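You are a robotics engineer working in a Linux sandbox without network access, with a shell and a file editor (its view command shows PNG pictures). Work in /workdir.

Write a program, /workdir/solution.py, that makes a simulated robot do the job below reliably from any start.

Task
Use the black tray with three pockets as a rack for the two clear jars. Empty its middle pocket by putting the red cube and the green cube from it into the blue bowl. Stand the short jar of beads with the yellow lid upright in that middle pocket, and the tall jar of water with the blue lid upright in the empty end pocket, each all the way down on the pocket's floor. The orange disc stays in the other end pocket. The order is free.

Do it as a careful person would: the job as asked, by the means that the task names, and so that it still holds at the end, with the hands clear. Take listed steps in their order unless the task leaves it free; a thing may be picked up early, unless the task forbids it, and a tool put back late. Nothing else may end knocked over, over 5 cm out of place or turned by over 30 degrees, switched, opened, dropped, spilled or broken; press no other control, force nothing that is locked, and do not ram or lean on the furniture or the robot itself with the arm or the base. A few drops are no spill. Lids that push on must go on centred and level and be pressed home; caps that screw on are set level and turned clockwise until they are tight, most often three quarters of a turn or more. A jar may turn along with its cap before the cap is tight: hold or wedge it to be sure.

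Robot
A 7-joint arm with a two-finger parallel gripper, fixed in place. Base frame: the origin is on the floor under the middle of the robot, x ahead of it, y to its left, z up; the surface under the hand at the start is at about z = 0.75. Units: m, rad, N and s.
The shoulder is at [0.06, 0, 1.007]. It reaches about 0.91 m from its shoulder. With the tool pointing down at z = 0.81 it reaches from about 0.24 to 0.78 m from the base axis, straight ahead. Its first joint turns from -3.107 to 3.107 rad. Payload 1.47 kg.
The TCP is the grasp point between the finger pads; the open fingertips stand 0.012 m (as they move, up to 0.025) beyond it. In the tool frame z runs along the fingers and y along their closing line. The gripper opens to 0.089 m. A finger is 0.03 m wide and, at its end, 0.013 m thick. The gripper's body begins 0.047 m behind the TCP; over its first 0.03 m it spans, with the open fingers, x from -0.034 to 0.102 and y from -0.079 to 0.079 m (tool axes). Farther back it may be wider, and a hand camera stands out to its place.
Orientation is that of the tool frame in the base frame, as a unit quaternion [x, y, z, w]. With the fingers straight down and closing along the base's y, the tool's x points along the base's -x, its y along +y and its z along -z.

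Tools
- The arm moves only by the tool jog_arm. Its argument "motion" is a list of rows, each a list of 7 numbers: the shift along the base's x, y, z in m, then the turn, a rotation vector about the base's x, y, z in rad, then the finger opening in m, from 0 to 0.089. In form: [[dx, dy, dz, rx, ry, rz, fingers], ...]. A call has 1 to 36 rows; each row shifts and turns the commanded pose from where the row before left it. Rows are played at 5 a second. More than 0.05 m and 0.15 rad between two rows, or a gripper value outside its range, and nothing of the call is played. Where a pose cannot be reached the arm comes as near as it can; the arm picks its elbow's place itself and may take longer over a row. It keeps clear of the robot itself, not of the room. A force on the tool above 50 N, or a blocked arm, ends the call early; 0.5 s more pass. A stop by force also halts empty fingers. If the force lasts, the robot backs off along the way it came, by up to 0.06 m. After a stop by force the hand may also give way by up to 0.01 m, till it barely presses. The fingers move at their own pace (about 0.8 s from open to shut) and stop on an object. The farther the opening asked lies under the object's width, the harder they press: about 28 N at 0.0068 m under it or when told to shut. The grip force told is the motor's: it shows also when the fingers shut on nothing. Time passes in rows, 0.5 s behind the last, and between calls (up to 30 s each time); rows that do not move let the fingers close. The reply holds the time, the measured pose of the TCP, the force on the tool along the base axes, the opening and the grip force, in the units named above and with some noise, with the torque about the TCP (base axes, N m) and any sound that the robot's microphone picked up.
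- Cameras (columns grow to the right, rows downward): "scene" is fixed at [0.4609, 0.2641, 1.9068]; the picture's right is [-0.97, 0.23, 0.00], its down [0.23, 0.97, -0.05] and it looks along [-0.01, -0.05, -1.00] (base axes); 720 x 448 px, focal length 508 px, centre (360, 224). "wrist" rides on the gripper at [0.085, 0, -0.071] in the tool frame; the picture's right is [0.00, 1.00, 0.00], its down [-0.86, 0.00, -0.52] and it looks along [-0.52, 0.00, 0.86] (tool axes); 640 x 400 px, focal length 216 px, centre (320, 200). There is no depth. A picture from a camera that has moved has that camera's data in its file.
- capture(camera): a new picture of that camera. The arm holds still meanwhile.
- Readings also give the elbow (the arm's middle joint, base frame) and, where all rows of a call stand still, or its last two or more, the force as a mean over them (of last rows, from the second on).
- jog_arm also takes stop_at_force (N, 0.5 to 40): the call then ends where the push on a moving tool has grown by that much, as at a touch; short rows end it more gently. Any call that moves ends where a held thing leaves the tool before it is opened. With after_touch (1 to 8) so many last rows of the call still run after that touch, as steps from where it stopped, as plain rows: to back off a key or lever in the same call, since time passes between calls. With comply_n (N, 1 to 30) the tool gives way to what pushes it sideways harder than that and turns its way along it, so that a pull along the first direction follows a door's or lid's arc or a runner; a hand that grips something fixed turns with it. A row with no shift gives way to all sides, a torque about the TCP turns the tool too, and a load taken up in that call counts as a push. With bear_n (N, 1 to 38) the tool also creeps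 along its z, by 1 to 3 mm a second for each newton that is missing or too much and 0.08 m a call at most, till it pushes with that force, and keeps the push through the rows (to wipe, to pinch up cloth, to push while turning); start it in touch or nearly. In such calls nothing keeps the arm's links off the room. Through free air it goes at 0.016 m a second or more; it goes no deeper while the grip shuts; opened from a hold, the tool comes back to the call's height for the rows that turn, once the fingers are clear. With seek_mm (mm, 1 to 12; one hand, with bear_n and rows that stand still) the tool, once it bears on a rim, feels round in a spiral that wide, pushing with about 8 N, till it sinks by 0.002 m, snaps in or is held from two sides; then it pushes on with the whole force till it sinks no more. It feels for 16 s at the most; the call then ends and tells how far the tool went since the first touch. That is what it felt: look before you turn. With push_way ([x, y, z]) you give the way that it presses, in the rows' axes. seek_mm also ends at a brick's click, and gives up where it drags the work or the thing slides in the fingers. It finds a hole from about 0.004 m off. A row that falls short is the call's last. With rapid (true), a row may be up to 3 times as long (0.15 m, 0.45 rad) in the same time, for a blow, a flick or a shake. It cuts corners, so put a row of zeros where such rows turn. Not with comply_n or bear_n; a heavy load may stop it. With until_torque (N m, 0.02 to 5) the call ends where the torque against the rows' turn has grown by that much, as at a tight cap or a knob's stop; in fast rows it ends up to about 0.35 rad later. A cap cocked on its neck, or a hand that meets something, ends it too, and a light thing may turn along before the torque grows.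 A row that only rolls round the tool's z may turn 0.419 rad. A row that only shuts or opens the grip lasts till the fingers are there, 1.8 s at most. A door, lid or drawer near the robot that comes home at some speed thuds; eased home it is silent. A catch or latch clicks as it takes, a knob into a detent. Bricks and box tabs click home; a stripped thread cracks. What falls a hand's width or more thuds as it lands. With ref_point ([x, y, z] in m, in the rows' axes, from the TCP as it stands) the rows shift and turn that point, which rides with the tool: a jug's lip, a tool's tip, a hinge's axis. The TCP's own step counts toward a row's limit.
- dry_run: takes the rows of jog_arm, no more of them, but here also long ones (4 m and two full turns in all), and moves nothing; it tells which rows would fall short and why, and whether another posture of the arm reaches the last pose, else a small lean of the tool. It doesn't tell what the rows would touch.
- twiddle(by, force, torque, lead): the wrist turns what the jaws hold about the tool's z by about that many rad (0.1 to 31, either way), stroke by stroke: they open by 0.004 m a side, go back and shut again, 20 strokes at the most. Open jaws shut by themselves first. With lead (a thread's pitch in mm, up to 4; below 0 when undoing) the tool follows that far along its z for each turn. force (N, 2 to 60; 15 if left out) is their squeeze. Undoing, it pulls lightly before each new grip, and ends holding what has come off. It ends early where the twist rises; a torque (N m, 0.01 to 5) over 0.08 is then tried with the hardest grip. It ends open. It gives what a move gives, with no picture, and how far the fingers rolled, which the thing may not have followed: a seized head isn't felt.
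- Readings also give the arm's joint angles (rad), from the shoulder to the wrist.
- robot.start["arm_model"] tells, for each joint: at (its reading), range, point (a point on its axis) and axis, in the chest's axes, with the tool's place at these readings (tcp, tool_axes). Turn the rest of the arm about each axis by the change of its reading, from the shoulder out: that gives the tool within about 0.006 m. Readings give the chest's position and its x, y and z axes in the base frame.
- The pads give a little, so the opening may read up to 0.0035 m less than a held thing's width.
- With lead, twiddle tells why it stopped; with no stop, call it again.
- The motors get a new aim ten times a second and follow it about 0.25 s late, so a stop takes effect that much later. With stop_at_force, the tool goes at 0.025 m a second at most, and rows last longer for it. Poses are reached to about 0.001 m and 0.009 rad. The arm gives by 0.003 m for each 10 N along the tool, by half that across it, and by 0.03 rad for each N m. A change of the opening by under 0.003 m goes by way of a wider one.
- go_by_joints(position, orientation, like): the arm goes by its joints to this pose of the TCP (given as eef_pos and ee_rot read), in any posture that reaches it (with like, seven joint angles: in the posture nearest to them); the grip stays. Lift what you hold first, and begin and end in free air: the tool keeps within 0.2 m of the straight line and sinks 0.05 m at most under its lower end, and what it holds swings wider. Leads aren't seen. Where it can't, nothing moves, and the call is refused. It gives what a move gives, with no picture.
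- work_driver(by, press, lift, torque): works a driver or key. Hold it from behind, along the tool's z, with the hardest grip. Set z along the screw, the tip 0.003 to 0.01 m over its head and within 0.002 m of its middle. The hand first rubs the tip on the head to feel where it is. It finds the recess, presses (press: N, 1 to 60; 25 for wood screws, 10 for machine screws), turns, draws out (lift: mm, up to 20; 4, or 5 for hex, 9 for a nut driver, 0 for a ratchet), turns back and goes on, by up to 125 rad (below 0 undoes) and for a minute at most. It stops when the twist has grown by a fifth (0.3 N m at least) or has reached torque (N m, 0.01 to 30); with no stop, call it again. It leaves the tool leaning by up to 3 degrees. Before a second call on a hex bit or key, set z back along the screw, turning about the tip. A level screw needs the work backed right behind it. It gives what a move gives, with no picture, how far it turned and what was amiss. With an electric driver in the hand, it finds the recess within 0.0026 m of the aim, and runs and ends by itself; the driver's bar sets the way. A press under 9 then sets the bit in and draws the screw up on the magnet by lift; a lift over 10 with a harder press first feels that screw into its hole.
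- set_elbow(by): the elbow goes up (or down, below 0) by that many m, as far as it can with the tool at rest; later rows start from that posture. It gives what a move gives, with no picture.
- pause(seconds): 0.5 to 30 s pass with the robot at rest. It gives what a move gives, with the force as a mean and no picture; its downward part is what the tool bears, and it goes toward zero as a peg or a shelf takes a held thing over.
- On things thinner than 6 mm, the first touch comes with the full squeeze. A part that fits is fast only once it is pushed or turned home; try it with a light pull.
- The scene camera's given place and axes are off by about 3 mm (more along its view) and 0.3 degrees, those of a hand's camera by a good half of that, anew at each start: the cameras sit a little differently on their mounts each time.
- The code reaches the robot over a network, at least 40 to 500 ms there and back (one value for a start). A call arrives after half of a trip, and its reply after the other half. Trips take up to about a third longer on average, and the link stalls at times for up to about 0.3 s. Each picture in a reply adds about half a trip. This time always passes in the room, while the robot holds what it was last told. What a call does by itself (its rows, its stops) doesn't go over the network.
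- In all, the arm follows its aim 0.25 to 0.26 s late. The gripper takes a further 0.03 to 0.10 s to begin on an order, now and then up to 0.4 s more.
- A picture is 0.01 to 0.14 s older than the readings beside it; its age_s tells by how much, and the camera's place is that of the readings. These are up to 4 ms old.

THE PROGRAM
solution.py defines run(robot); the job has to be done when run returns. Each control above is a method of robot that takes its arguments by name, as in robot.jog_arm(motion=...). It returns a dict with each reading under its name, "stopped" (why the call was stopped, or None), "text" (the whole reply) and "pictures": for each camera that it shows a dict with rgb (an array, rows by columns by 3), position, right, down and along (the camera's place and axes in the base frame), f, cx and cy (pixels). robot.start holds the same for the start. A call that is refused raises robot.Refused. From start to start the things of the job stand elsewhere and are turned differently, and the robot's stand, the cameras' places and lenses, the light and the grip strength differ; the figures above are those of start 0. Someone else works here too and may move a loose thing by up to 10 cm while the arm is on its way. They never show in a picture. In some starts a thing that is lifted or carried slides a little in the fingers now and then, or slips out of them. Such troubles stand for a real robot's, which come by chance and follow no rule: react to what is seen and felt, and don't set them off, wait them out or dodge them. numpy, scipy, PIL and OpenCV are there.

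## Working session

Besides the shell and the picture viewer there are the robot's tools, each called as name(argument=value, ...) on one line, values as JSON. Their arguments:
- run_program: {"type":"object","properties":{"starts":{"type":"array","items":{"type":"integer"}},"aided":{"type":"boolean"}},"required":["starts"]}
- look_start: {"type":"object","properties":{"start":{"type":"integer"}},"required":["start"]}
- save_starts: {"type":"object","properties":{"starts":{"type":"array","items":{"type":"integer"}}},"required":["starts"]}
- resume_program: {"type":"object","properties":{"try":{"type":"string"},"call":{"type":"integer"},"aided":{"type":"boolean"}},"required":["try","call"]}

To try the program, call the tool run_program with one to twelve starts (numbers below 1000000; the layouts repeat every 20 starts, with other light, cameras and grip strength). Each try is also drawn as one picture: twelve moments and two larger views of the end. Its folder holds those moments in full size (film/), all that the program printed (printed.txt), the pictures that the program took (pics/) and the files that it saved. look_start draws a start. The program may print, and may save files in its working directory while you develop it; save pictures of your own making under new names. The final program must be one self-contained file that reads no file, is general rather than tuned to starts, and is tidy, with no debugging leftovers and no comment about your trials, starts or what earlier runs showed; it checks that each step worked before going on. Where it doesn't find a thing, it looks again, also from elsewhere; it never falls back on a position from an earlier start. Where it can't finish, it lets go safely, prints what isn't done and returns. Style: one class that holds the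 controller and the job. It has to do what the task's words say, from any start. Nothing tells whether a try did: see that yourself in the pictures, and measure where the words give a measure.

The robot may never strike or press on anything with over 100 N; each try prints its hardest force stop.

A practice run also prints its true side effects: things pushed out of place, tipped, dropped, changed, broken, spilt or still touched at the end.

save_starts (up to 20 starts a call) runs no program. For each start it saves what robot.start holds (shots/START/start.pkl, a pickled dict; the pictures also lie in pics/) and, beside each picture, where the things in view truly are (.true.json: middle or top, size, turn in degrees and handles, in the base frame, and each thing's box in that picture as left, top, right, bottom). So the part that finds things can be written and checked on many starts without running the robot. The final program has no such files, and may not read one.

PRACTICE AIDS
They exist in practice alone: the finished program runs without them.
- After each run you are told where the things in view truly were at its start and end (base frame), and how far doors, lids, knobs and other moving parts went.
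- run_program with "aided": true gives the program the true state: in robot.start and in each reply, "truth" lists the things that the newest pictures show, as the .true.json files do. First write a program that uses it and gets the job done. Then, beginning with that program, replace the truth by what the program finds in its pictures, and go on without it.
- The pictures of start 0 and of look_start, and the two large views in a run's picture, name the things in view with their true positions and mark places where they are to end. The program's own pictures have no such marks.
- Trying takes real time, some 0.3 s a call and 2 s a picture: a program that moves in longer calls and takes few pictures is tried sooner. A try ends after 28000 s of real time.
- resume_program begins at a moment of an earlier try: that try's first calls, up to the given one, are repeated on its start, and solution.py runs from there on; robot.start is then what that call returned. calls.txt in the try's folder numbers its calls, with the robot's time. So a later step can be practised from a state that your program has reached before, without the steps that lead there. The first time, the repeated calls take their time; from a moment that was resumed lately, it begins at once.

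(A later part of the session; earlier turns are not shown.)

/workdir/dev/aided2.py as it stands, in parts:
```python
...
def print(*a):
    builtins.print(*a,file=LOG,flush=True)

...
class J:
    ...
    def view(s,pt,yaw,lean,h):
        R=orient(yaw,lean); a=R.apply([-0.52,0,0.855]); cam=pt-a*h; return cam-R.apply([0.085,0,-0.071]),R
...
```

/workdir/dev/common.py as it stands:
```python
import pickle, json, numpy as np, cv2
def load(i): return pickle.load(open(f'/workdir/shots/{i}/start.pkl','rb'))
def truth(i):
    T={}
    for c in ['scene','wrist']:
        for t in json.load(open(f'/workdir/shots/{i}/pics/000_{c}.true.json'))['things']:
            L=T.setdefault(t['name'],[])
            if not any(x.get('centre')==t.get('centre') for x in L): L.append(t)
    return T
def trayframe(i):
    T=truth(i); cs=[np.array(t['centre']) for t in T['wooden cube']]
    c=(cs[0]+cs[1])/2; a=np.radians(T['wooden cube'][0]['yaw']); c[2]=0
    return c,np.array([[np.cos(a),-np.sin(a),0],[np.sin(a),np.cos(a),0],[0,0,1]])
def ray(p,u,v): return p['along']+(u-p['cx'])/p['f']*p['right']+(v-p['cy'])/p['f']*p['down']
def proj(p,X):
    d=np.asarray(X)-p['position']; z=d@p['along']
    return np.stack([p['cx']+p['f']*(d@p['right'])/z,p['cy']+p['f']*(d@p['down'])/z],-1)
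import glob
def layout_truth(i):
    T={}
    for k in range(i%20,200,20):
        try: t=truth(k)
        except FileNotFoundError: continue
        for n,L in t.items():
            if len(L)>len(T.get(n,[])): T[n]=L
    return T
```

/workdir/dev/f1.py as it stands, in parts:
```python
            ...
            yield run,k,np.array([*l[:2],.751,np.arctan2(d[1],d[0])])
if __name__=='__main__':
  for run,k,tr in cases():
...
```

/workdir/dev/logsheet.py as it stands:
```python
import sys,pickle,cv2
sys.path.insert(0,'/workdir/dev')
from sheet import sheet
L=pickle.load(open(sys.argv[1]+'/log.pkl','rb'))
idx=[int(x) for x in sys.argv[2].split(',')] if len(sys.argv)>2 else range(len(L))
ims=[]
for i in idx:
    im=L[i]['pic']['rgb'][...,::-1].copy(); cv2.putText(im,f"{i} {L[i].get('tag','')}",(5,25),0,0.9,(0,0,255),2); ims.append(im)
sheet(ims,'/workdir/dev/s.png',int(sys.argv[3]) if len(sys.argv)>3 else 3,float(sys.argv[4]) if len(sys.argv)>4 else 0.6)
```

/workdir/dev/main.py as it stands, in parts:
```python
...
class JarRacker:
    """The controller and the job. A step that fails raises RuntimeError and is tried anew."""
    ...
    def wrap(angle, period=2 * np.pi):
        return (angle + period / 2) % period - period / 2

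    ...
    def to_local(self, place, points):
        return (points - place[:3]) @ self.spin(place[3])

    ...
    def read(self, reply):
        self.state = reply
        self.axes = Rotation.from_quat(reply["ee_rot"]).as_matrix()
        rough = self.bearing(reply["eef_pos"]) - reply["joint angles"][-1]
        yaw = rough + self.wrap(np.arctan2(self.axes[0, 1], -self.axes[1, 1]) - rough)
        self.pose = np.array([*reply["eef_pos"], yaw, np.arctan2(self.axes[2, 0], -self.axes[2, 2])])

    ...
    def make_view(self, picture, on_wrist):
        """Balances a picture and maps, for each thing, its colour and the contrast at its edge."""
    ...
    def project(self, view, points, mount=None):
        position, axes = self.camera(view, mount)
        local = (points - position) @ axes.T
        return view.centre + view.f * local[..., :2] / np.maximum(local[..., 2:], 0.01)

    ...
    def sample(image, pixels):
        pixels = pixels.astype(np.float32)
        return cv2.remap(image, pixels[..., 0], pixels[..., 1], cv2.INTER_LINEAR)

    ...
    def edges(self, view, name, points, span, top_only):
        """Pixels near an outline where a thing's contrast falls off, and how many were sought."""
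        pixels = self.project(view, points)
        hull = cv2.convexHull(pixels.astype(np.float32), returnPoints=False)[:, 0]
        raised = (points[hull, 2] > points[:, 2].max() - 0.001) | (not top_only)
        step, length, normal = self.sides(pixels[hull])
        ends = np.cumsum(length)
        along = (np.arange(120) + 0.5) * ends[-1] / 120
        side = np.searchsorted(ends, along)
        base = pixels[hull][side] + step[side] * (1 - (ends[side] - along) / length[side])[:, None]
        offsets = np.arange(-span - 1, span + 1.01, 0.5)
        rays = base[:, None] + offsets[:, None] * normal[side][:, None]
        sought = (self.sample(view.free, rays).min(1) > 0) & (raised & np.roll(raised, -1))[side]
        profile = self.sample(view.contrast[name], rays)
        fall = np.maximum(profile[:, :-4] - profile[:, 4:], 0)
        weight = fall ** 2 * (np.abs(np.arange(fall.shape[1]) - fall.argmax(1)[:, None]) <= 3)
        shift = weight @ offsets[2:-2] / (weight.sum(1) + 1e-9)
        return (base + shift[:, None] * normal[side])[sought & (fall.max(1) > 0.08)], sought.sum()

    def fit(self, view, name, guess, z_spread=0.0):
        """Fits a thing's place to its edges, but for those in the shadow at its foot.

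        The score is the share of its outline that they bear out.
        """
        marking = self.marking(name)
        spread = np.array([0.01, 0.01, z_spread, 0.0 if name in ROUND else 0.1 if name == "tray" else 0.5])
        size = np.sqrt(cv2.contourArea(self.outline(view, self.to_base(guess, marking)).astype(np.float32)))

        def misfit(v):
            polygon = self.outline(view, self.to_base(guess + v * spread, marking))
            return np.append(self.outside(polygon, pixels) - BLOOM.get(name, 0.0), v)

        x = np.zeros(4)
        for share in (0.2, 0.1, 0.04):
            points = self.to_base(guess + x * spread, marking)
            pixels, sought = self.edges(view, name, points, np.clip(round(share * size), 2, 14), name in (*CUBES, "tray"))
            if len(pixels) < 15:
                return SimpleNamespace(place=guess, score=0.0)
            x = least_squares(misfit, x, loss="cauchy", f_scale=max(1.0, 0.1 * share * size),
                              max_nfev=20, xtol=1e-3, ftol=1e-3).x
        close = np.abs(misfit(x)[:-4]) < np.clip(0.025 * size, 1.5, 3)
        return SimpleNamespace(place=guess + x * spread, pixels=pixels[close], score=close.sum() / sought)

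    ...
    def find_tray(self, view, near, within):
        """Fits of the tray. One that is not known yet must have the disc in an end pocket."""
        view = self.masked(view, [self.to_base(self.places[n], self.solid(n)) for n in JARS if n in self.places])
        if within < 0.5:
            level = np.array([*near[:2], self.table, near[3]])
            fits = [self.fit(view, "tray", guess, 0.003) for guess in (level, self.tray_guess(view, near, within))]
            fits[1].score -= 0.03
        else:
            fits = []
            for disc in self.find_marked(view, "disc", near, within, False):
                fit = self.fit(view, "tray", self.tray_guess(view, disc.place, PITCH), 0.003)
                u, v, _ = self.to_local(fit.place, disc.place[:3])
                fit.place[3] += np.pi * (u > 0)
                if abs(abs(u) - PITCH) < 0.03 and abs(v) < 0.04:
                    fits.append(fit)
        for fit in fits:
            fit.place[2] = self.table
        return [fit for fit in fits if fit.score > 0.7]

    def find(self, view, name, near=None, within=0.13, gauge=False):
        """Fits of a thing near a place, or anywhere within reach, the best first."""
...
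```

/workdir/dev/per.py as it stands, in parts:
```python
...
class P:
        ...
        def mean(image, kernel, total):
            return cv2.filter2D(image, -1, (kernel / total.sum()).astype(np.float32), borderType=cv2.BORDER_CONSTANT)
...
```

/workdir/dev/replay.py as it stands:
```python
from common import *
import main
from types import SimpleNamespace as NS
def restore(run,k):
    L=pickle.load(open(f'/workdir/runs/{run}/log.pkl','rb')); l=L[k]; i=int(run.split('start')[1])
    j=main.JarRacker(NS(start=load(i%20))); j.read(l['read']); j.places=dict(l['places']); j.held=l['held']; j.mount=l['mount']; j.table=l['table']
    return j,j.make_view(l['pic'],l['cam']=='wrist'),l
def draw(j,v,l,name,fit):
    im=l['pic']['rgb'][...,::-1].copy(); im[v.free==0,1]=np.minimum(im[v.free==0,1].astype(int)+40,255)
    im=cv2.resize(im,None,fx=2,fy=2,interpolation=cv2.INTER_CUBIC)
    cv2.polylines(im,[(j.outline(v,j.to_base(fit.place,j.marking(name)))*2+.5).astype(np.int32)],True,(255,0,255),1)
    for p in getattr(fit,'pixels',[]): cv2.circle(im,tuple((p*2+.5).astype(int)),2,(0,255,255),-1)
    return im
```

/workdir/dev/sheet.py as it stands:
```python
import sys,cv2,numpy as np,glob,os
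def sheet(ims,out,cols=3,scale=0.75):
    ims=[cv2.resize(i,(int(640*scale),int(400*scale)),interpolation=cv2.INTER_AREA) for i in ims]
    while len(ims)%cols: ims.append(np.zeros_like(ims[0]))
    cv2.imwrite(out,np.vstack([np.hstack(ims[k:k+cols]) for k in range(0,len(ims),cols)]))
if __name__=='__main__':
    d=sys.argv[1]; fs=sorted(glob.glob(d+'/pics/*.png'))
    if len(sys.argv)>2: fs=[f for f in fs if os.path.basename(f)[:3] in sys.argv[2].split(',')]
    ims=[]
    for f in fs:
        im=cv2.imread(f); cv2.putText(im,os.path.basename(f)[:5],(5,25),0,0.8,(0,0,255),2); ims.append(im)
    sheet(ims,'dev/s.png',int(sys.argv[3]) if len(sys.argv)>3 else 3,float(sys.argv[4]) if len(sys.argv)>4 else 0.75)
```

```bash
cd /workdir && grep -v "move<\|shift<" runs/017_start102/log.txt | sed -n '30,130p' | cut -c1-150; python3 dev/logsheet.py runs/017_start107 20,21 2 1
```

```text
42 PIC 13 wrist observe<locate<attempt
   see! tray [ 0.2746 -0.4683  0.751   3.9278] 0.82 err [12.6  5.7]
   see red cube [ 0.2768 -0.4895  0.7545  0.7915] 0.83 err [-0.2 -0.5]
   see green cube [ 0.2456 -0.4576  0.7545  0.7815] 0.87 err [-0.4  0.4]
44 PIC 14 wrist observe<locate<attempt
   miss! bead jar
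46 PIC 15 wrist observe<locate<attempt
   miss! fallen bead jar
49 PIC 16 wrist guesses<locate<attempt
50 PIC 17 scene guesses<locate<attempt
53 PIC 18 wrist observe<locate<attempt
   miss! fallen bead jar
56 PIC 19 wrist guesses<locate<attempt
57 PIC 20 scene guesses<locate<attempt
59 PIC 21 wrist guesses<locate<attempt
60 PIC 22 scene guesses<locate<attempt
62 PIC 23 wrist guesses<locate<attempt
63 PIC 24 scene guesses<locate<attempt
65 PIC 25 wrist guesses<locate<attempt
66 PIC 26 scene guesses<locate<attempt
69 PIC 27 wrist observe<locate<attempt
   miss! bead jar
72 PIC 28 wrist guesses<locate<attempt
73 PIC 29 scene guesses<locate<attempt
76 PIC 30 wrist observe<locate<attempt
   miss! bead jar
TROUBLE the bead jar was not found
78 JOINTS t 152.4 [0.4684, -0.2888, 1.0814] j [-0.6, 0.1, 0.0, 1.6, 0.0, 1.4, -0.0] F [0.4, -0.3, 0.0] None
ATTEMPT bead jar
81 PIC 31 wrist observe<locate<attempt
   see! tray [ 0.2601 -0.474   0.751   3.9281] 0.83 err [-1.9 -0. ]
84 PIC 32 wrist guesses<locate<attempt
85 PIC 33 scene guesses<locate<attempt
88 PIC 34 wrist observe<locate<attempt
   miss! fallen bead jar
91 PIC 35 wrist guesses<locate<attempt
92 PIC 36 scene guesses<locate<attempt
94 PIC 37 wrist guesses<locate<attempt
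95 PIC 38 scene guesses<locate<attempt
98 PIC 39 wrist observe<locate<attempt
   miss! fallen bead jar
101 PIC 40 wrist guesses<locate<attempt
102 PIC 41 scene guesses<locate<attempt
104 PIC 42 wrist guesses<locate<attempt
105 PIC 43 scene guesses<locate<attempt
108 PIC 44 wrist observe<locate<attempt
   miss! bead jar
111 PIC 45 wrist guesses<locate<attempt
112 PIC 46 scene guesses<locate<attempt
115 PIC 47 wrist observe<locate<attempt
   miss! bead jar
TROUBLE the bead jar was not found
117 JOINTS t 215.0 [0.4673, -0.2908, 1.0813] j [-0.6, 0.1, -0.1, 1.6, 0.0, 1.4, -0.0] F [0.2, -0.7, -0.5] None
ATTEMPT bead jar
120 PIC 48 wrist observe<locate<attempt
   see! tray [ 0.2623 -0.473   0.751   3.9247] 0.83 err [0.3 1. ]
123 PIC 49 wrist guesses<locate<attempt
124 PIC 50 scene guesses<locate<attempt
127 PIC 51 wrist observe<locate<attempt
   miss! fallen bead jar
130 PIC 52 wrist guesses<locate<attempt
131 PIC 53 scene guesses<locate<attempt
133 PIC 54 wrist guesses<locate<attempt
134 PIC 55 scene guesses<locate<attempt
137 PIC 56 wrist observe<locate<attempt
   see! fallen bead jar [ 0.4786 -0.2344  0.751   1.4863] 0.84 err [-1.4  0.6]
   plan {'score': 0.0016, 'room': 0.0842, 'pose': [0.4808, -0.209, 0.781, 1.4863, 0.85], 'gap': 0.089}
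   plan {'score': 0.0037, 'room': 0.1624, 'pose': [0.4821, -0.1941, 0.814, -0.4311, -0.7208], 'gap': 0.089}
142 set_fingers<grasp<right_jar 1 t 258.6 [0.4815, -0.2091, 0.7815] j [1.6, -1.0, -2.2, 1.8, -0.1, 1.2, -2.1] e 1.143 F [0.6, -0.3, 0.3] g 0.0583  
153 set_fingers<release<set_down 1 t 281.7 [0.4815, -0.1953, 0.8129] j [2.3, -0.9, -2.5, 1.4, -0.4, 1.7, 0.3] e 1.1586 F [0.3, 0.5, 0.5] g 0.0663  
  MOVED bead jar [-0.004 -0.002  0.016] to [0.48, -0.195, 0.796] tilt 0 tcp [ 0.448 -0.179  0.949] held None
157 PIC 57 wrist observe<locate<attempt
   see! bead jar [ 0.4799 -0.1937  0.751   0.    ] 0.99 err [-0.1  1.3]
TROUBLE stood
159 JOINTS t 295.3 [0.515, -0.209, 1.0813] j [-0.3, 0.1, -0.2, 1.6, 0.0, 1.4, -0.0] F [-0.8, 0.6, -0.1] None
162 PIC 58 wrist observe<locate<topple
   see! water jar [ 0.0526 -0.7122  0.751   0.    ] 0.97 err [0.6 0.8]
   plan {'score': 0.0029, 'room': 0.1238, 'pose': [0.0526, -0.7122, 0.871, -1.5813, 0.14], 'gap': 0.089}
165 PIC 59 wrist observe<approach<pick
   see! water jar [ 0.0524 -0.7137  0.751   0.    ] 0.97 err [ 0.4 -0.7]
   plan {'score': 0.0029, 'room': 0.1238, 'pose': [0.0524, -0.7137, 0.871, -1.5816, 0.14], 'gap': 0.089}
168 PIC 60 wrist straddles<pick<topple
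169 set_fingers<grasp<pick 1 t 314.0 [0.0521, -0.7138, 0.8715] j [-1.3, 0.9, -0.6, 1.1, 0.5, 1.1, -0.2] e 1.1443 F [0.1, 0.6, 0.7] g 0.0618  
TOPPLE water jar [ 0.085 -0.675  0.873 -1.426  0.689]
174 set_fingers<topple<work 1 t 324.1 [0.0851, -0.6748, 0.8727] j [-1.3, 0.5, -0.2, 1.9, 1.0, 0.1, -0.9] e 1.236 F [-0.5, 0.3, 0.4] g 0.0885  [('heard
ATTEMPT water jar
  MOVED water jar [ 0.035  0.075 -0.043] to [0.087, -0.638, 0.781] tilt 90 tcp [ 0.248 -0.44   0.95 ] held None
178 PIC 61 wrist observe<locate<attempt
   see! tray [ 0.2747 -0.4682  0.751   3.9247] 0.8 err [12.7  5.8]
181 PIC 62 wrist observe<locate<attempt
   miss! water jar
183 PIC 63 wrist observe<locate<attempt
   see! fallen water jar [ 0.082  -0.5695  0.751   4.7806] 0.84 err [ 1.  -1.5]
185 PIC 64 wrist observe<locate<attempt
   see! fallen water jar [ 0.0808 -0.5675  0.751   4.8056] 0.9 err [-0.2  0.5]
   plan {'score': 0.0021, 'room': 0.0067, 'pose': [0.083, -0.5909, 0.782, -1.4776, 0.85], 'gap': 0.089}
   plan {'score': 0.0033, 'room': 0.0889, 'pose': [0.0871, -0.6352, 0.871, -3.0283, -0.7208], 'gap': 0.089}
190 set_fingers<grasp<right_jar 1 t 349.8 [0.0839, -0.5887, 0.7826] j [-0.9, 0.6, -0.6, 2.1, 2.6, 0.4, -2.3] e 1.2206 F [1.1, 0.2, 0.5] g 0.061  
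TROUBLE the fallen water jar slipped out
194 JOINTS t 358.7 [0.1448, -0.4927, 1.0808] j [-1.3, 0.1, -0.1, 1.6, 0.0, 1.4, -0.0] F [0.2, -0.3, -1.0] None
ATTEMPT water jar
```

View /workdir/dev/s.png

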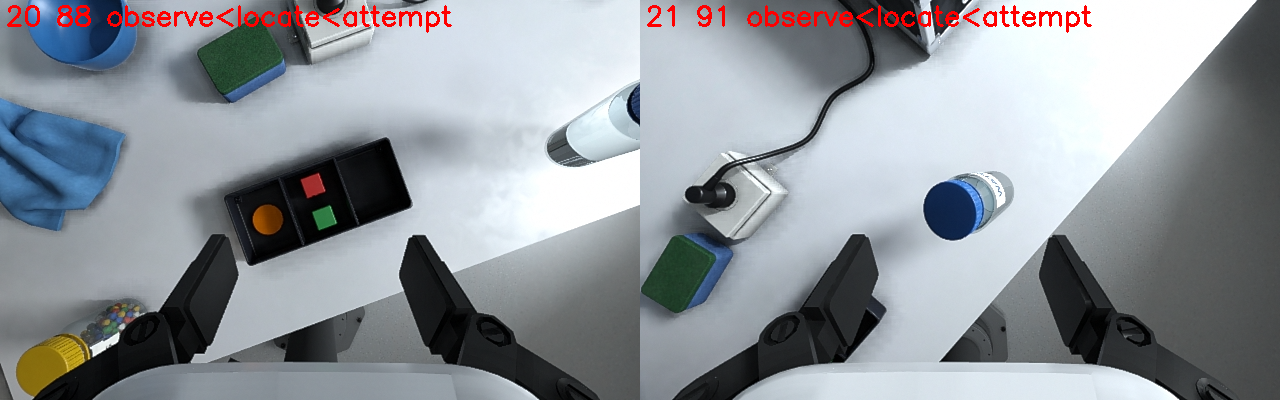

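```bash
cd /workdir/dev && grep "see! tray\|calib " ../runs/017_start102/log.txt | cut -c1-120; cat > v1.py <<'EOF'
from replay import *
import sys
run=sys.argv[1]; ims=[]
for a in sys.argv[2:]:
    k,name=a.split(':'); name=name.replace('_',' '); j,v,l=restore(run,int(k))
    near=j.places.get(name)
    F=j.find(v,name,near,0.13 if name=='tray' else 0.25,True)
    print(k,name,[(f.place.round(4),round(f.score,2)) for f in F])
    im=draw(j,v,l,name,F[0] if F else NS(place=near))
    c=j.project(v,(F[0].place if F else near)[:3])*2; x=int(np.clip(c[0]-320,0,1280-640)); y=int(np.clip(c[1]-220,0,800-440))
    ims.append(im[y:y+440,x:x+640])
while len(ims)%2: ims.append(ims[0]*0)
cv2.imwrite('s.png',np.vstack([np.hstack(ims[i:i+2]) for i in range(0,len(ims),2)]))
EOF
python3 v1.py 017_start102 13:tray 31:tray 61:tray 15:fallen_bead_jar 18:fallen_bead_jar 56:fallen_bead_jar
```

```text
   see! tray [ 0.2769 -0.4676  0.75    3.9262] 0.81 err [14.9  6.4]
   calib True [ 0.5  0.1  0.4  0.  -2.8  0.9] 0.751
   see! tray [ 0.2746 -0.4683  0.751   3.9278] 0.82 err [12.6  5.7]
   see! tray [ 0.2601 -0.474   0.751   3.9281] 0.83 err [-1.9 -0. ]
   see! tray [ 0.2623 -0.473   0.751   3.9247] 0.83 err [0.3 1. ]
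   see! tray [ 0.2747 -0.4682  0.751   3.9247] 0.8 err [12.7  5.8]
   see! tray [ 0.2604 -0.4739  0.751   3.9269] 0.81 err [-1.6  0.1]
13 tray [(array([ 0.2746, -0.4683,  0.751 ,  3.9278]), np.float64(0.82)), (array([ 0.2746, -0.4683,  0.751 ,  3.9277]), np.float64(0.79))]
31 tray [(array([ 0.2601, -0.474 ,  0.751 ,  3.9281]), np.float64(0.83)), (array([ 0.2777, -0.4672,  0.751 ,  3.9266]), np.float64(0.79))]
61 tray [(array([ 0.2747, -0.4682,  0.751 ,  3.9247]), np.float64(0.8)), (array([ 0.2624, -0.4732,  0.751 ,  3.9244]), np.float64(0.78))]
15 fallen bead jar []
18 fallen bead jar []
56 fallen bead jar [(array([ 0.4786, -0.2344,  0.751 ,  1.4863]), np.float64(0.84))]
```

View /workdir/dev/s.png

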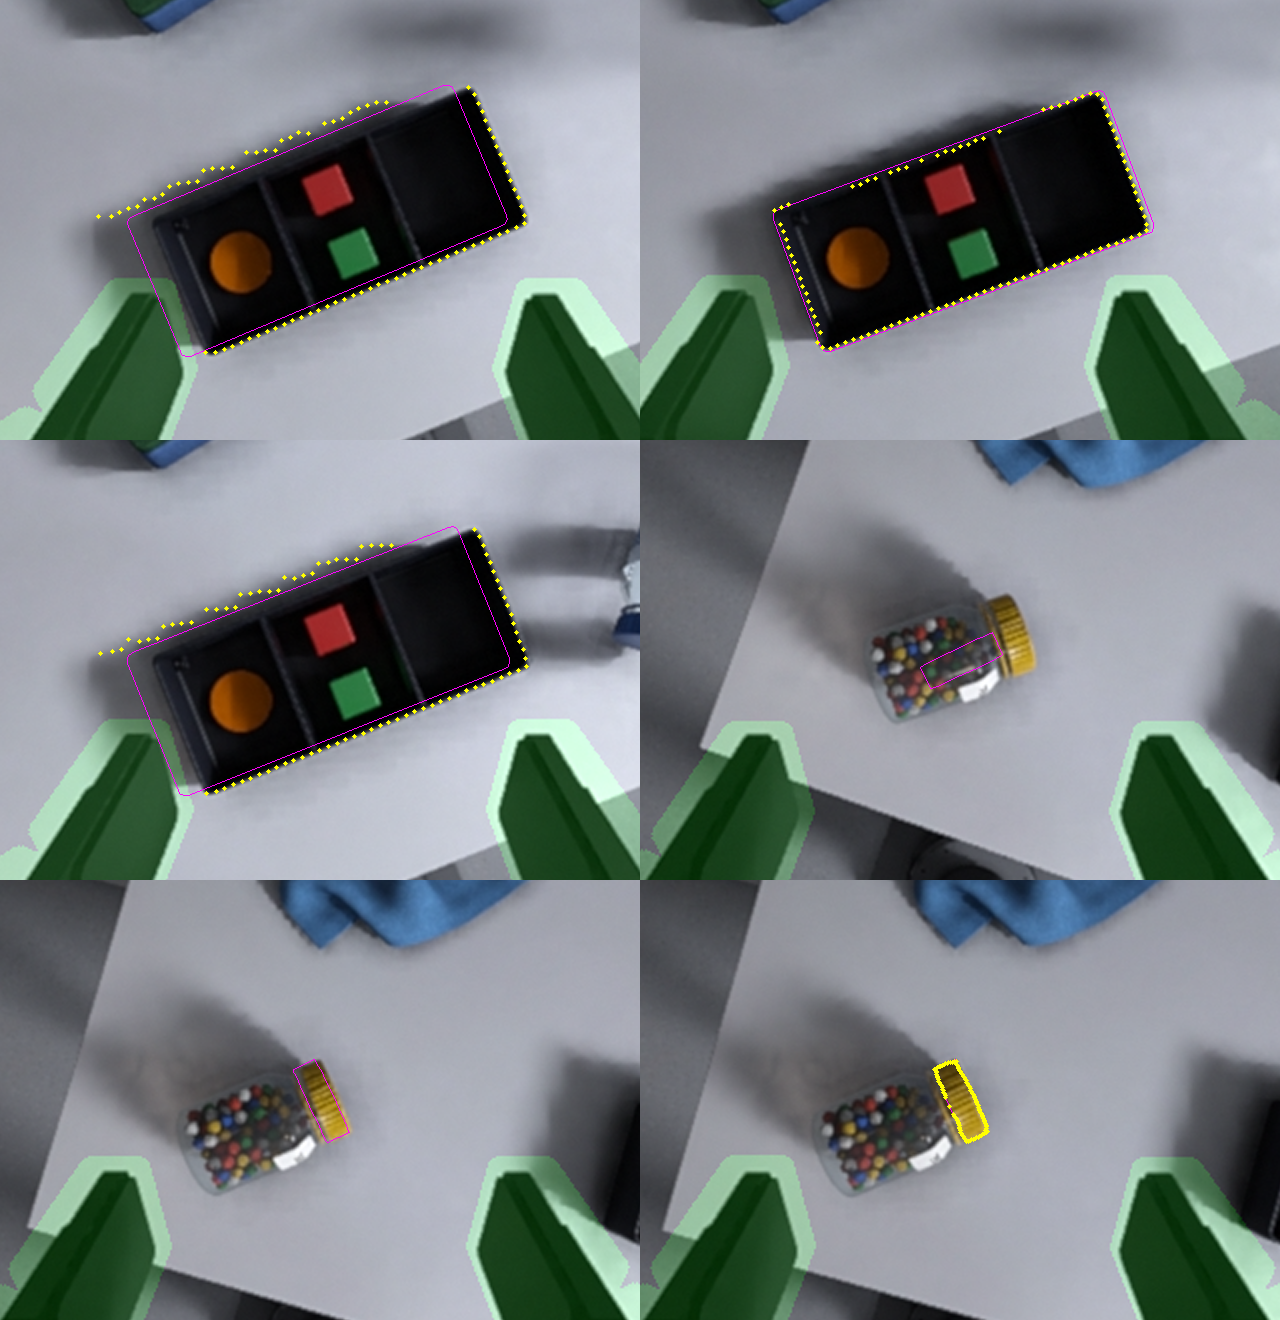

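save_starts(starts=[300,301,302,303,304,305,306,307,308,309,310,311,312,313,314,315,316,317,318,319])

```text
shots/300: start.pkl, pics/000_scene.true.json, pics/000_wrist.true.json
shots/301: start.pkl, pics/000_scene.true.json, pics/000_wrist.true.json
shots/302: start.pkl, pics/000_scene.true.json, pics/000_wrist.true.json
shots/303: start.pkl, pics/000_scene.true.json, pics/000_wrist.true.json
shots/304: start.pkl, pics/000_scene.true.json, pics/000_wrist.true.json
shots/305: start.pkl, pics/000_scene.true.json, pics/000_wrist.true.json
shots/306: start.pkl, pics/000_scene.true.json, pics/000_wrist.true.json
shots/307: start.pkl, pics/000_scene.true.json, pics/000_wrist.true.json
shots/308: start.pkl, pics/000_scene.true.json, pics/000_wrist.true.json
shots/309: start.pkl, pics/000_scene.true.json, pics/000_wrist.true.json
shots/310: start.pkl, pics/000_scene.true.json, pics/000_wrist.true.json
shots/311: start.pkl, pics/000_scene.true.json, pics/000_wrist.true.json
shots/312: start.pkl, pics/000_scene.true.json, pics/000_wrist.true.json
shots/313: start.pkl, pics/000_scene.true.json, pics/000_wrist.true.json
shots/314: start.pkl, pics/000_scene.true.json, pics/000_wrist.true.json
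shots/315: start.pkl, pics/000_scene.true.json, pics/000_wrist.true.json
shots/316: start.pkl, pics/000_scene.true.json, pics/000_wrist.true.json
shots/317: start.pkl, pics/000_scene.true.json, pics/000_wrist.true.json
shots/318: start.pkl, pics/000_scene.true.json, pics/000_wrist.true.json
shots/319: start.pkl, pics/000_scene.true.json, pics/000_wrist.true.json
```

save_starts(starts=[320,321,322,323,324,325,326,327,328,329,330,331,332,333,334,335,336,337,338,339])

```text
shots/320: start.pkl, pics/000_scene.true.json, pics/000_wrist.true.json
shots/321: start.pkl, pics/000_scene.true.json, pics/000_wrist.true.json
shots/322: start.pkl, pics/000_scene.true.json, pics/000_wrist.true.json
shots/323: start.pkl, pics/000_scene.true.json, pics/000_wrist.true.json
shots/324: start.pkl, pics/000_scene.true.json, pics/000_wrist.true.json
shots/325: start.pkl, pics/000_scene.true.json, pics/000_wrist.true.json
shots/326: start.pkl, pics/000_scene.true.json, pics/000_wrist.true.json
shots/327: start.pkl, pics/000_scene.true.json, pics/000_wrist.true.json
shots/328: start.pkl, pics/000_scene.true.json, pics/000_wrist.true.json
shots/329: start.pkl, pics/000_scene.true.json, pics/000_wrist.true.json
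shots/330: start.pkl, pics/000_scene.true.json, pics/000_wrist.true.json
shots/331: start.pkl, pics/000_scene.true.json, pics/000_wrist.true.json
shots/332: start.pkl, pics/000_scene.true.json, pics/000_wrist.true.json
shots/333: start.pkl, pics/000_scene.true.json, pics/000_wrist.true.json
shots/334: start.pkl, pics/000_scene.true.json, pics/000_wrist.true.json
shots/335: start.pkl, pics/000_scene.true.json, pics/000_wrist.true.json
shots/336: start.pkl, pics/000_scene.true.json, pics/000_wrist.true.json
shots/337: start.pkl, pics/000_scene.true.json, pics/000_wrist.true.json
shots/338: start.pkl, pics/000_scene.true.json, pics/000_wrist.true.json
shots/339: start.pkl, pics/000_scene.true.json, pics/000_wrist.true.json
```

```bash
cd /workdir; cat dev/common.py; ls runs | cut -c1-3 | uniq -c; cat dev/u1.py | head -40
```

```text
import pickle, json, numpy as np, cv2
def load(i): return pickle.load(open(f'/workdir/shots/{i}/start.pkl','rb'))
def truth(i):
    T={}
    for c in ['scene','wrist']:
        for t in json.load(open(f'/workdir/shots/{i}/pics/000_{c}.true.json'))['things']:
            L=T.setdefault(t['name'],[])
            if not any(x.get('centre')==t.get('centre') for x in L): L.append(t)
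    return T
def trayframe(i):
    T=truth(i); cs=[np.array(t['centre']) for t in T['wooden cube']]
    c=(cs[0]+cs[1])/2; a=np.radians(T['wooden cube'][0]['yaw']); c[2]=0
    return c,np.array([[np.cos(a),-np.sin(a),0],[np.sin(a),np.cos(a),0],[0,0,1]])
def ray(p,u,v): return p['along']+(u-p['cx'])/p['f']*p['right']+(v-p['cy'])/p['f']*p['down']
def proj(p,X):
    d=np.asarray(X)-p['position']; z=d@p['along']
    return np.stack([p['cx']+p['f']*(d@p['right'])/z,p['cy']+p['f']*(d@p['down'])/z],-1)
import glob
def layout_truth(i):
    T={}
    for k in range(i%20,200,20):
        try: t=truth(k)
        except FileNotFoundError: continue
        for n,L in t.items():
            if len(L)>len(T.get(n,[])): T[n]=L
    return T
      1 002
      1 003
      3 004
      8 005
      2 008
      6 009
     12 010
      3 012
      2 013
     12 014
      6 015
      4 016
      5 017
from common import *
import sys, time, importlib, main
from types import SimpleNamespace as NS
np.set_printoptions(precision=0,suppress=True,linewidth=170)
TR={'tray':'black sorting tray','bowl':'sample bowl','bead jar':'bead jar','water jar':'water jar'}
for i in range(int(sys.argv[1]),int(sys.argv[2])):
    s=load(i); j=main.JarRacker(NS(start=s)); T=layout_truth(i); out=[]; t0=time.time(); bad=False
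    for cam in ('scene','wrist'):
        v=j.make_view(s['pictures'][cam],cam=='wrist')
        for n in TR:
            F=j.find(v,n)
            if F:
                tr=trayframe(i)[0] if n=='tray' else np.array(T[TR[n]][0]['centre'])
                e=np.linalg.norm(F[0].place[:2]-tr[:2])*1000
                out.append(f"{cam[0]}:{n[:4]} {e:.0f}/{F[0].score:.2f}"+('***' if e>25 else '')+(f'+{len(F)-1}' if len(F)>1 else ''))
            elif cam=='scene': out.append(f's:{n[:4]} --')
    if any('*' in o or '--' in o for o in out): print(i,' '.join(out),round(time.time()-t0,1))
```

```bash
cd /workdir/dev && cat > tr0.py <<'EOF'
# build tray dataset
from common import *
import main, glob, os
from types import SimpleNamespace as NS
D=[]
for d in sorted(glob.glob('/workdir/runs/0[01][0-9]_*')):
    run=d.split('/')[-1]
    if run[:3] not in ('009','010','014','015','016','017') or run in ('016_start100x',): continue
    L=pickle.load(open(d+'/log.pkl','rb')); i=int(run.split('start')[1])
    for k,l in enumerate(L):
        T=l['T'].get('black sorting tray')
        if l['cam']!='wrist' or not T or 'observe' not in l['tag'] or 'tray' not in l['places']: continue
        tr=np.array([*T[0]['centre'][:2],.75,np.radians(T[0]['yaw'])])
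        dist=np.linalg.norm(l['pose'][:2]-tr[:2])
        if dist>.125: continue
        kind='rack' if 'rack' in l['tag'] else 'appr' if 'approach' in l['tag'] else 'loc'
        D.append(dict(run=run,k=k,i=i,kind=kind,tr=tr,**{q:l[q] for q in ('pic','read','places','held','mount','table')}))
for i in list(range(60))+list(range(300,340)):
    s=load(i); c,R=trayframe(i); T=layout_truth(i%20); t=T['black sorting tray'][0]
    tr=np.array([*t['centre'][:2],.75,np.radians(t['yaw'])]); p=s['pictures']['wrist']
    P=proj(p,tr[:3]+np.array([[x,y,.03] for x in (-.112,.112) for y in (-.048,.048)])@R.T)
    if P.min()>10 and P[:,0].max()<630 and P[:,1].max()<330:
        D.append(dict(run=f'shot{i}',k=0,i=i,kind='shot',tr=tr,pic=p,read={k:v for k,v in s.items() if k!='pictures'},places={},held=None,mount=np.zeros(6),table=.751))
import collections; print(collections.Counter(d['kind'] for d in D))
pickle.dump(D,open('tray.pkl','wb'))
EOF
python3 tr0.py; cat > tr1.py <<'EOF'
from common import *
import sys, importlib
main=importlib.import_module(sys.argv[1] if len(sys.argv)>1 else 'main')
from types import SimpleNamespace as NS
from multiprocessing import Pool
D=pickle.load(open('tray.pkl','rb')); S={}
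def setup(d):
    j=main.JarRacker(NS(start=S.setdefault(d['i']%20,None) or load(d['i']%20))); j.read(d['read']); j.places=dict(d['places']); j.held=d['held']; j.mount=d['mount']; j.table=d['table']
    return j,j.make_view(d['pic'],True)
def one(n):
    d=D[n]; j,v=setup(d); rng=np.random.default_rng(n); out=[]
    for s in (0.001,0.008):
        near=d['tr']+rng.normal(size=4)*(s,s,0,4*s)
        F=j.find(v,'tray',near,0.13,True)
        out.append((*(j.to_local(d['tr'],F[0].place[:3])[:2]*1000),j.wrap(F[0].place[3]-d['tr'][3],np.pi)*74,F[0].score) if F else (np.nan,)*4)
    return out
if __name__=='__main__':
    with Pool(2) as p: R=np.array(p.map(one,range(len(D))))
    K=np.array([d['kind'] for d in D]); cal=np.array([np.any(d['mount']) for d in D])
    for kind in ('loc','appr','rack','shot'):
      for s in (0,1):
        r=R[(K==kind)&(cal|(K=='shot')),s]; ok=~np.isnan(r[:,0]); e=np.abs(r[ok,:3])
        print(kind,s,len(r),'miss',(~ok).sum(),'rms',np.sqrt((e**2).mean(0)).round(2),'p95',np.percentile(e,95,0).round(1),'max',e.max(0).round(1),'n>2.5',(e[:,:2].max(1)>2.5).sum(),'score',np.percentile(r[ok,3],[1,10,50]).round(2))
    bad=[(D[n]['run'],D[n]['k'],D[n]['kind'],n,R[n].round(1).tolist()) for n in range(len(D)) if (np.nanmax(np.abs(R[n,:,:2]),initial=0)>(2.5 if cal[n] else 4.5)) or (np.isnan(R[n,:,0]).any() and D[n]['kind'] in('rack','shot'))]
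    print(len(bad))
    for b in bad[:int(sys.argv[2]) if len(sys.argv)>2 else 25]: print(*b)
EOF
time OMP_NUM_THREADS=1 python3 tr1.py main 30
```

```text
Counter({'loc': 364, 'shot': 94, 'appr': 75, 'rack': 63})
loc 0 276 miss 15 rms [1.   0.66 0.14] p95 [1.1 1.  0.3] max [12.9  4.9  1. ] n>2.5 3 score [0.82 0.94 0.99]
loc 1 276 miss 14 rms [1.28 0.73 0.14] p95 [1.1 1.  0.3] max [13.   4.9  1. ] n>2.5 4 score [0.81 0.94 0.99]
appr 0 75 miss 0 rms [5.82 0.74 0.32] p95 [1.1 1.1 0.5] max [50.1  3.4  2.2] n>2.5 1 score [0.75 0.97 1.  ]
appr 1 75 miss 0 rms [3.15 0.71 0.38] p95 [1.1 1.2 0.5] max [26.   2.5  2.2] n>2.5 2 score [0.78 0.96 1.  ]
rack 0 63 miss 0 rms [0.58 0.69 0.14] p95 [1.1 1.3 0.3] max [1.2 1.3 0.4] n>2.5 0 score [0.87 1.   1.  ]
rack 1 63 miss 0 rms [0.58 0.69 0.14] p95 [1.1 1.3 0.3] max [1.2 1.4 0.3] n>2.5 0 score [0.88 0.97 1.  ]
shot 0 94 miss 0 rms [6.45 2.21 0.46] p95 [6.1 3.9 0.4] max [42.5 12.2  3.8] n>2.5 35 score [0.87 1.   1.  ]
shot 1 94 miss 0 rms [7.77 1.97 0.73] p95 [11.   4.1  0.5] max [44.3  7.   5.7] n>2.5 43 score [0.87 1.   1.  ]
26
009_start12 1 loc 1 [[8.7, 0.0, 0.0, 0.9], [8.7, 0.1, 0.0, 0.9]]
010_start61 1 loc 112 [[2.8, -4.0, 0.1, 0.9], [6.5, -4.3, 0.5, 0.8]]
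010_start63 50 appr 153 [[50.1, -3.4, -2.2, 0.8], [6.6, -1.9, -1.9, 0.8]]
010_start63 52 appr 155 [[1.3, -1.0, -0.5, 0.7], [26.0, -2.5, -2.2, 0.8]]
014_start89 8 loc 406 [[3.3, -2.6, -0.1, 1.0], [3.3, -2.5, -0.0, 1.0]]
014_start89 19 loc 412 [[2.7, -1.7, -0.1, 1.0], [2.7, -1.7, -0.1, 1.0]]
015_start102 1 loc 454 [[5.4, -1.9, 0.1, 0.9], [5.6, -1.9, 0.0, 0.9]]
015_start105 1 loc 456 [[4.8, 0.3, 0.1, 0.9], [4.8, 0.2, 0.1, 0.9]]
016_start102 0 loc 470 [[-2.2, 0.1, -0.2, 0.8], [-15.3, 5.8, -0.1, 0.8]]
016_start102 1 loc 471 [[5.3, -1.9, 0.0, 0.9], [5.6, -1.9, 0.0, 0.9]]
017_start102 0 loc 481 [[-2.1, 0.4, -0.2, 0.8], [-14.9, 6.0, -0.0, 0.8]]
017_start102 1 loc 482 [[5.4, -2.1, 0.0, 0.9], [5.3, -2.1, 0.0, 0.9]]
017_start102 13 loc 483 [[-12.9, 4.9, 0.1, 0.8], [-12.8, 4.9, 0.1, 0.8]]
017_start102 61 loc 486 [[-0.8, -0.3, -0.2, 0.8], [-13.0, 4.9, -0.2, 0.8]]
shot3 0 shot 503 [[-39.4, 2.1, -0.3, 0.8], [-44.3, 1.3, -5.7, 0.9]]
shot8 0 shot 508 [[1.8, 1.4, -0.1, 1.0], [7.3, 1.5, -0.1, 1.0]]
shot18 0 shot 518 [[-7.2, 12.2, 0.4, 1.0], [-27.6, 7.0, 0.5, 1.0]]
shot20 0 shot 520 [[-3.3, 4.5, -0.3, 1.0], [-3.2, 4.4, -0.2, 1.0]]
shot23 0 shot 522 [[8.9, 0.7, 0.4, 1.0], [8.9, 0.7, 0.3, 1.0]]
shot26 0 shot 525 [[11.0, -1.3, -0.0, 1.0], [11.1, -1.3, -0.0, 1.0]]
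shot31 0 shot 530 [[-5.5, 1.6, -0.2, 1.0], [-7.0, 1.0, -0.1, 1.0]]
shot42 0 shot 541 [[0.3, -3.8, 0.4, 1.0], [1.3, -4.7, 0.4, 1.0]]
shot50 0 shot 549 [[0.3, -0.8, -0.2, 1.0], [15.0, -0.5, -0.2, 1.0]]
shot315 0 shot 574 [[-42.5, -0.9, -3.8, 0.9], [-44.0, -0.9, -3.7, 0.9]]
shot316 0 shot 575 [[-4.6, 2.4, 0.4, 1.0], [-4.8, 2.3, 0.4, 1.0]]
shot324 0 shot 581 [[0.0, -1.7, -0.4, 1.0], [-11.0, -1.8, -0.3, 1.0]]
real	3m11.765s
user	5m53.083s
sys	0m9.688s
```

```bash
cd /workdir/dev && python3 - <<'EOF'
s=open('main.py').read()
a=s.replace('''                              max_nfev=20, xtol=1e-3, ftol=1e-3).x''','''                              bounds=([-99, -99, -3, -99], [99, 99, 3, 99]), max_nfev=20, xtol=1e-3, ftol=1e-3).x''').replace('guess, 0.003)','guess, 0.001)').replace('PITCH), 0.003)','PITCH), 0.001)')
open('mA.py','w').write(a)
b=a.replace('''        profile = self.sample(view.contrast[name], rays)
''','''        profile = self.sample(view.contrast[name], rays)
        if name == "tray" and span > 4: profile = -0.3*np.log(0.1-profile)
''')
open('mB.py','w').write(b)
import pickle,numpy as np
D=pickle.load(open('tray.pkl','rb')); pickle.dump(D,open('tray_all.pkl','wb'))
keep={1,112,153,155,406,412,454,456,470,471,481,482,483,486,503,508,518,520,522,525,530,541,549,574,575,581}
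D=[d for n,d in enumerate(D) if n in keep or d['kind']=='rack' or '102' in d['run'] or n%4==0]; print(len(D)); pickle.dump(D,open('tray.pkl','wb'))
EOF
for m in mA mB; do echo $m; OMP_NUM_THREADS=1 python3 tr1.py $m 20; done
```

```text
222
mA
loc 0 72 miss 2 rms [0.58 0.57 0.12] p95 [1.1 1.  0.2] max [1.8 1.2 0.3] n>2.5 0 score [0.78 0.91 0.99]
loc 1 72 miss 2 rms [1.03 0.57 0.12] p95 [1.2 1.  0.2] max [7.1 1.3 0.3] n>2.5 1 score [0.77 0.89 0.99]
appr 0 22 miss 1 rms [0.61 0.74 0.23] p95 [0.8 1.1 0.4] max [1.3 1.2 0.7] n>2.5 0 score [0.76 0.97 1.  ]
appr 1 22 miss 1 rms [0.66 0.79 0.47] p95 [1.3 1.1 0.7] max [1.4 1.6 1.9] n>2.5 0 score [0.87 0.97 1.  ]
rack 0 63 miss 0 rms [0.57 0.55 0.17] p95 [1.  1.  0.3] max [1.4 1.2 0.7] n>2.5 0 score [0.87 1.   1.  ]
rack 1 63 miss 0 rms [0.57 0.55 0.18] p95 [1.1 1.  0.3] max [1.4 1.2 0.6] n>2.5 0 score [0.89 0.98 1.  ]
shot 0 33 miss 0 rms [9.76 2.85 1.26] p95 [17.5  4.6  0.6] max [42.8 12.5  7.1] n>2.5 14 score [0.85 1.   1.  ]
shot 1 33 miss 0 rms [10.37  2.82  0.4 ] p95 [22.4  4.7  0.5] max [39.8 12.6  1.8] n>2.5 19 score [0.79 1.   1.  ]
14
009_start12 1 loc 1 [[9.3, 0.8, -0.1, 0.9], [9.2, 0.7, -0.1, 0.9]]
010_start63 49 loc 55 [[0.6, -0.3, -0.1, 0.9], [-7.1, -0.4, -0.2, 0.9]]
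shot3 0 shot 189 [[-32.7, 2.4, 0.6, 0.8], [-39.8, 1.5, -1.8, 0.8]]
shot8 0 shot 191 [[0.9, 1.5, -0.1, 1.0], [11.2, 1.4, -0.2, 1.0]]
shot18 0 shot 194 [[-7.4, 12.5, 0.6, 1.0], [-6.7, 12.6, 0.6, 1.0]]
shot23 0 shot 196 [[5.3, 0.4, 0.2, 1.0], [5.1, 0.5, 0.4, 1.0]]
shot26 0 shot 198 [[5.9, -0.8, -0.1, 1.0], [6.0, -0.8, -0.1, 1.0]]
shot31 0 shot 200 [[-6.2, 1.3, -0.2, 1.0], [-6.1, 1.3, -0.2, 1.0]]
shot33 0 shot 201 [[-1.0, 1.0, -0.5, 1.0], [8.0, 0.9, -0.4, 1.0]]
shot42 0 shot 204 [[1.7, -5.1, 0.4, 1.0], [1.7, -5.0, 0.3, 1.0]]
shot305 0 shot 211 [[-0.8, -0.2, 0.0, 1.0], [13.3, -0.2, 0.1, 1.0]]
shot315 0 shot 214 [[-42.8, -2.0, -7.1, 0.9], [-36.0, 0.1, -0.5, 0.8]]
shot316 0 shot 215 [[-5.2, 2.1, 0.4, 1.0], [-5.2, 2.0, 0.4, 1.0]]
shot331 0 shot 220 [[-0.1, -1.6, -0.3, 1.0], [7.2, -1.5, -0.2, 1.0]]
mB
loc 0 72 miss 4 rms [0.7  0.6  0.14] p95 [1.3 1.1 0.3] max [1.7 1.2 0.4] n>2.5 0 score [0.78 0.96 1.  ]
loc 1 72 miss 4 rms [1.11 0.59 0.14] p95 [1.4 1.  0.3] max [7.1 1.2 0.4] n>2.5 1 score [0.78 0.95 1.  ]
appr 0 22 miss 0 rms [9.79 0.77 0.34] p95 [1.5 1.2 0.8] max [45.8  1.8  0.9] n>2.5 1 score [0.83 0.92 0.98]
appr 1 22 miss 1 rms [0.86 0.66 0.27] p95 [1.4 1.1 0.4] max [1.5 1.1 0.8] n>2.5 0 score [0.75 0.96 0.98]
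rack 0 63 miss 0 rms [0.91 0.7  0.44] p95 [1.5 1.4 1. ] max [1.9 2.3 2.1] n>2.5 0 score [0.85 0.93 1.  ]
rack 1 63 miss 0 rms [0.93 0.71 0.36] p95 [1.6 1.5 0.9] max [1.9 2.4 1.4] n>2.5 0 score [0.86 0.95 1.  ]
shot 0 33 miss 0 rms [8.61 1.89 0.56] p95 [15.5  3.8  0.9] max [37.5  5.   2.6] n>2.5 13 score [0.82 1.   1.  ]
shot 1 33 miss 2 rms [4.75 1.84 0.24] p95 [10.4  3.9  0.4] max [13.2  5.   0.5] n>2.5 16 score [0.98 1.   1.  ]
17
009_start12 1 loc 1 [[9.4, 1.4, 0.3, 0.9], [-0.2, 1.4, 0.1, 0.8]]
010_start61 1 loc 43 [[7.9, -4.0, -1.0, 0.8], [8.0, -4.0, -1.0, 0.8]]
010_start63 49 loc 55 [[-0.2, -0.5, -0.3, 1.0], [-7.1, -0.5, -0.3, 1.0]]
010_start63 52 appr 57 [[45.8, -1.8, -0.9, 0.8], [-1.3, -0.9, -0.4, 0.7]]
shot3 0 shot 189 [[-28.9, 3.1, 2.6, 0.9], [nan, nan, nan, nan]]
shot8 0 shot 191 [[0.9, 1.5, -0.1, 1.0], [11.2, 1.4, -0.2, 1.0]]
shot18 0 shot 194 [[-6.6, -2.2, -0.5, 1.0], [-6.7, -2.1, -0.4, 1.0]]
shot23 0 shot 196 [[2.0, -1.7, -0.7, 1.0], [5.1, 0.5, 0.4, 1.0]]
shot26 0 shot 198 [[6.0, -0.8, -0.1, 1.0], [6.0, -0.8, -0.1, 1.0]]
shot31 0 shot 200 [[-5.6, 1.4, -0.3, 1.0], [-2.9, 1.3, -0.4, 1.0]]
shot33 0 shot 201 [[1.8, 0.9, -0.4, 1.0], [8.0, 0.9, -0.4, 1.0]]
shot42 0 shot 204 [[1.5, -5.0, 0.2, 1.0], [1.5, -5.0, 0.2, 1.0]]
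shot50 0 shot 207 [[1.6, -0.7, -0.2, 1.0], [-9.6, -0.8, -0.0, 1.0]]
shot305 0 shot 211 [[-0.8, -0.2, 0.1, 1.0], [13.2, -0.2, 0.1, 1.0]]
shot315 0 shot 214 [[-37.5, 0.4, 1.3, 0.8], [nan, nan, nan, nan]]
shot316 0 shot 215 [[-5.0, 2.1, 0.4, 1.0], [-5.1, 2.1, 0.4, 1.0]]
shot331 0 shot 220 [[0.1, -1.6, -0.3, 1.0], [6.7, -1.5, -0.2, 1.0]]
```

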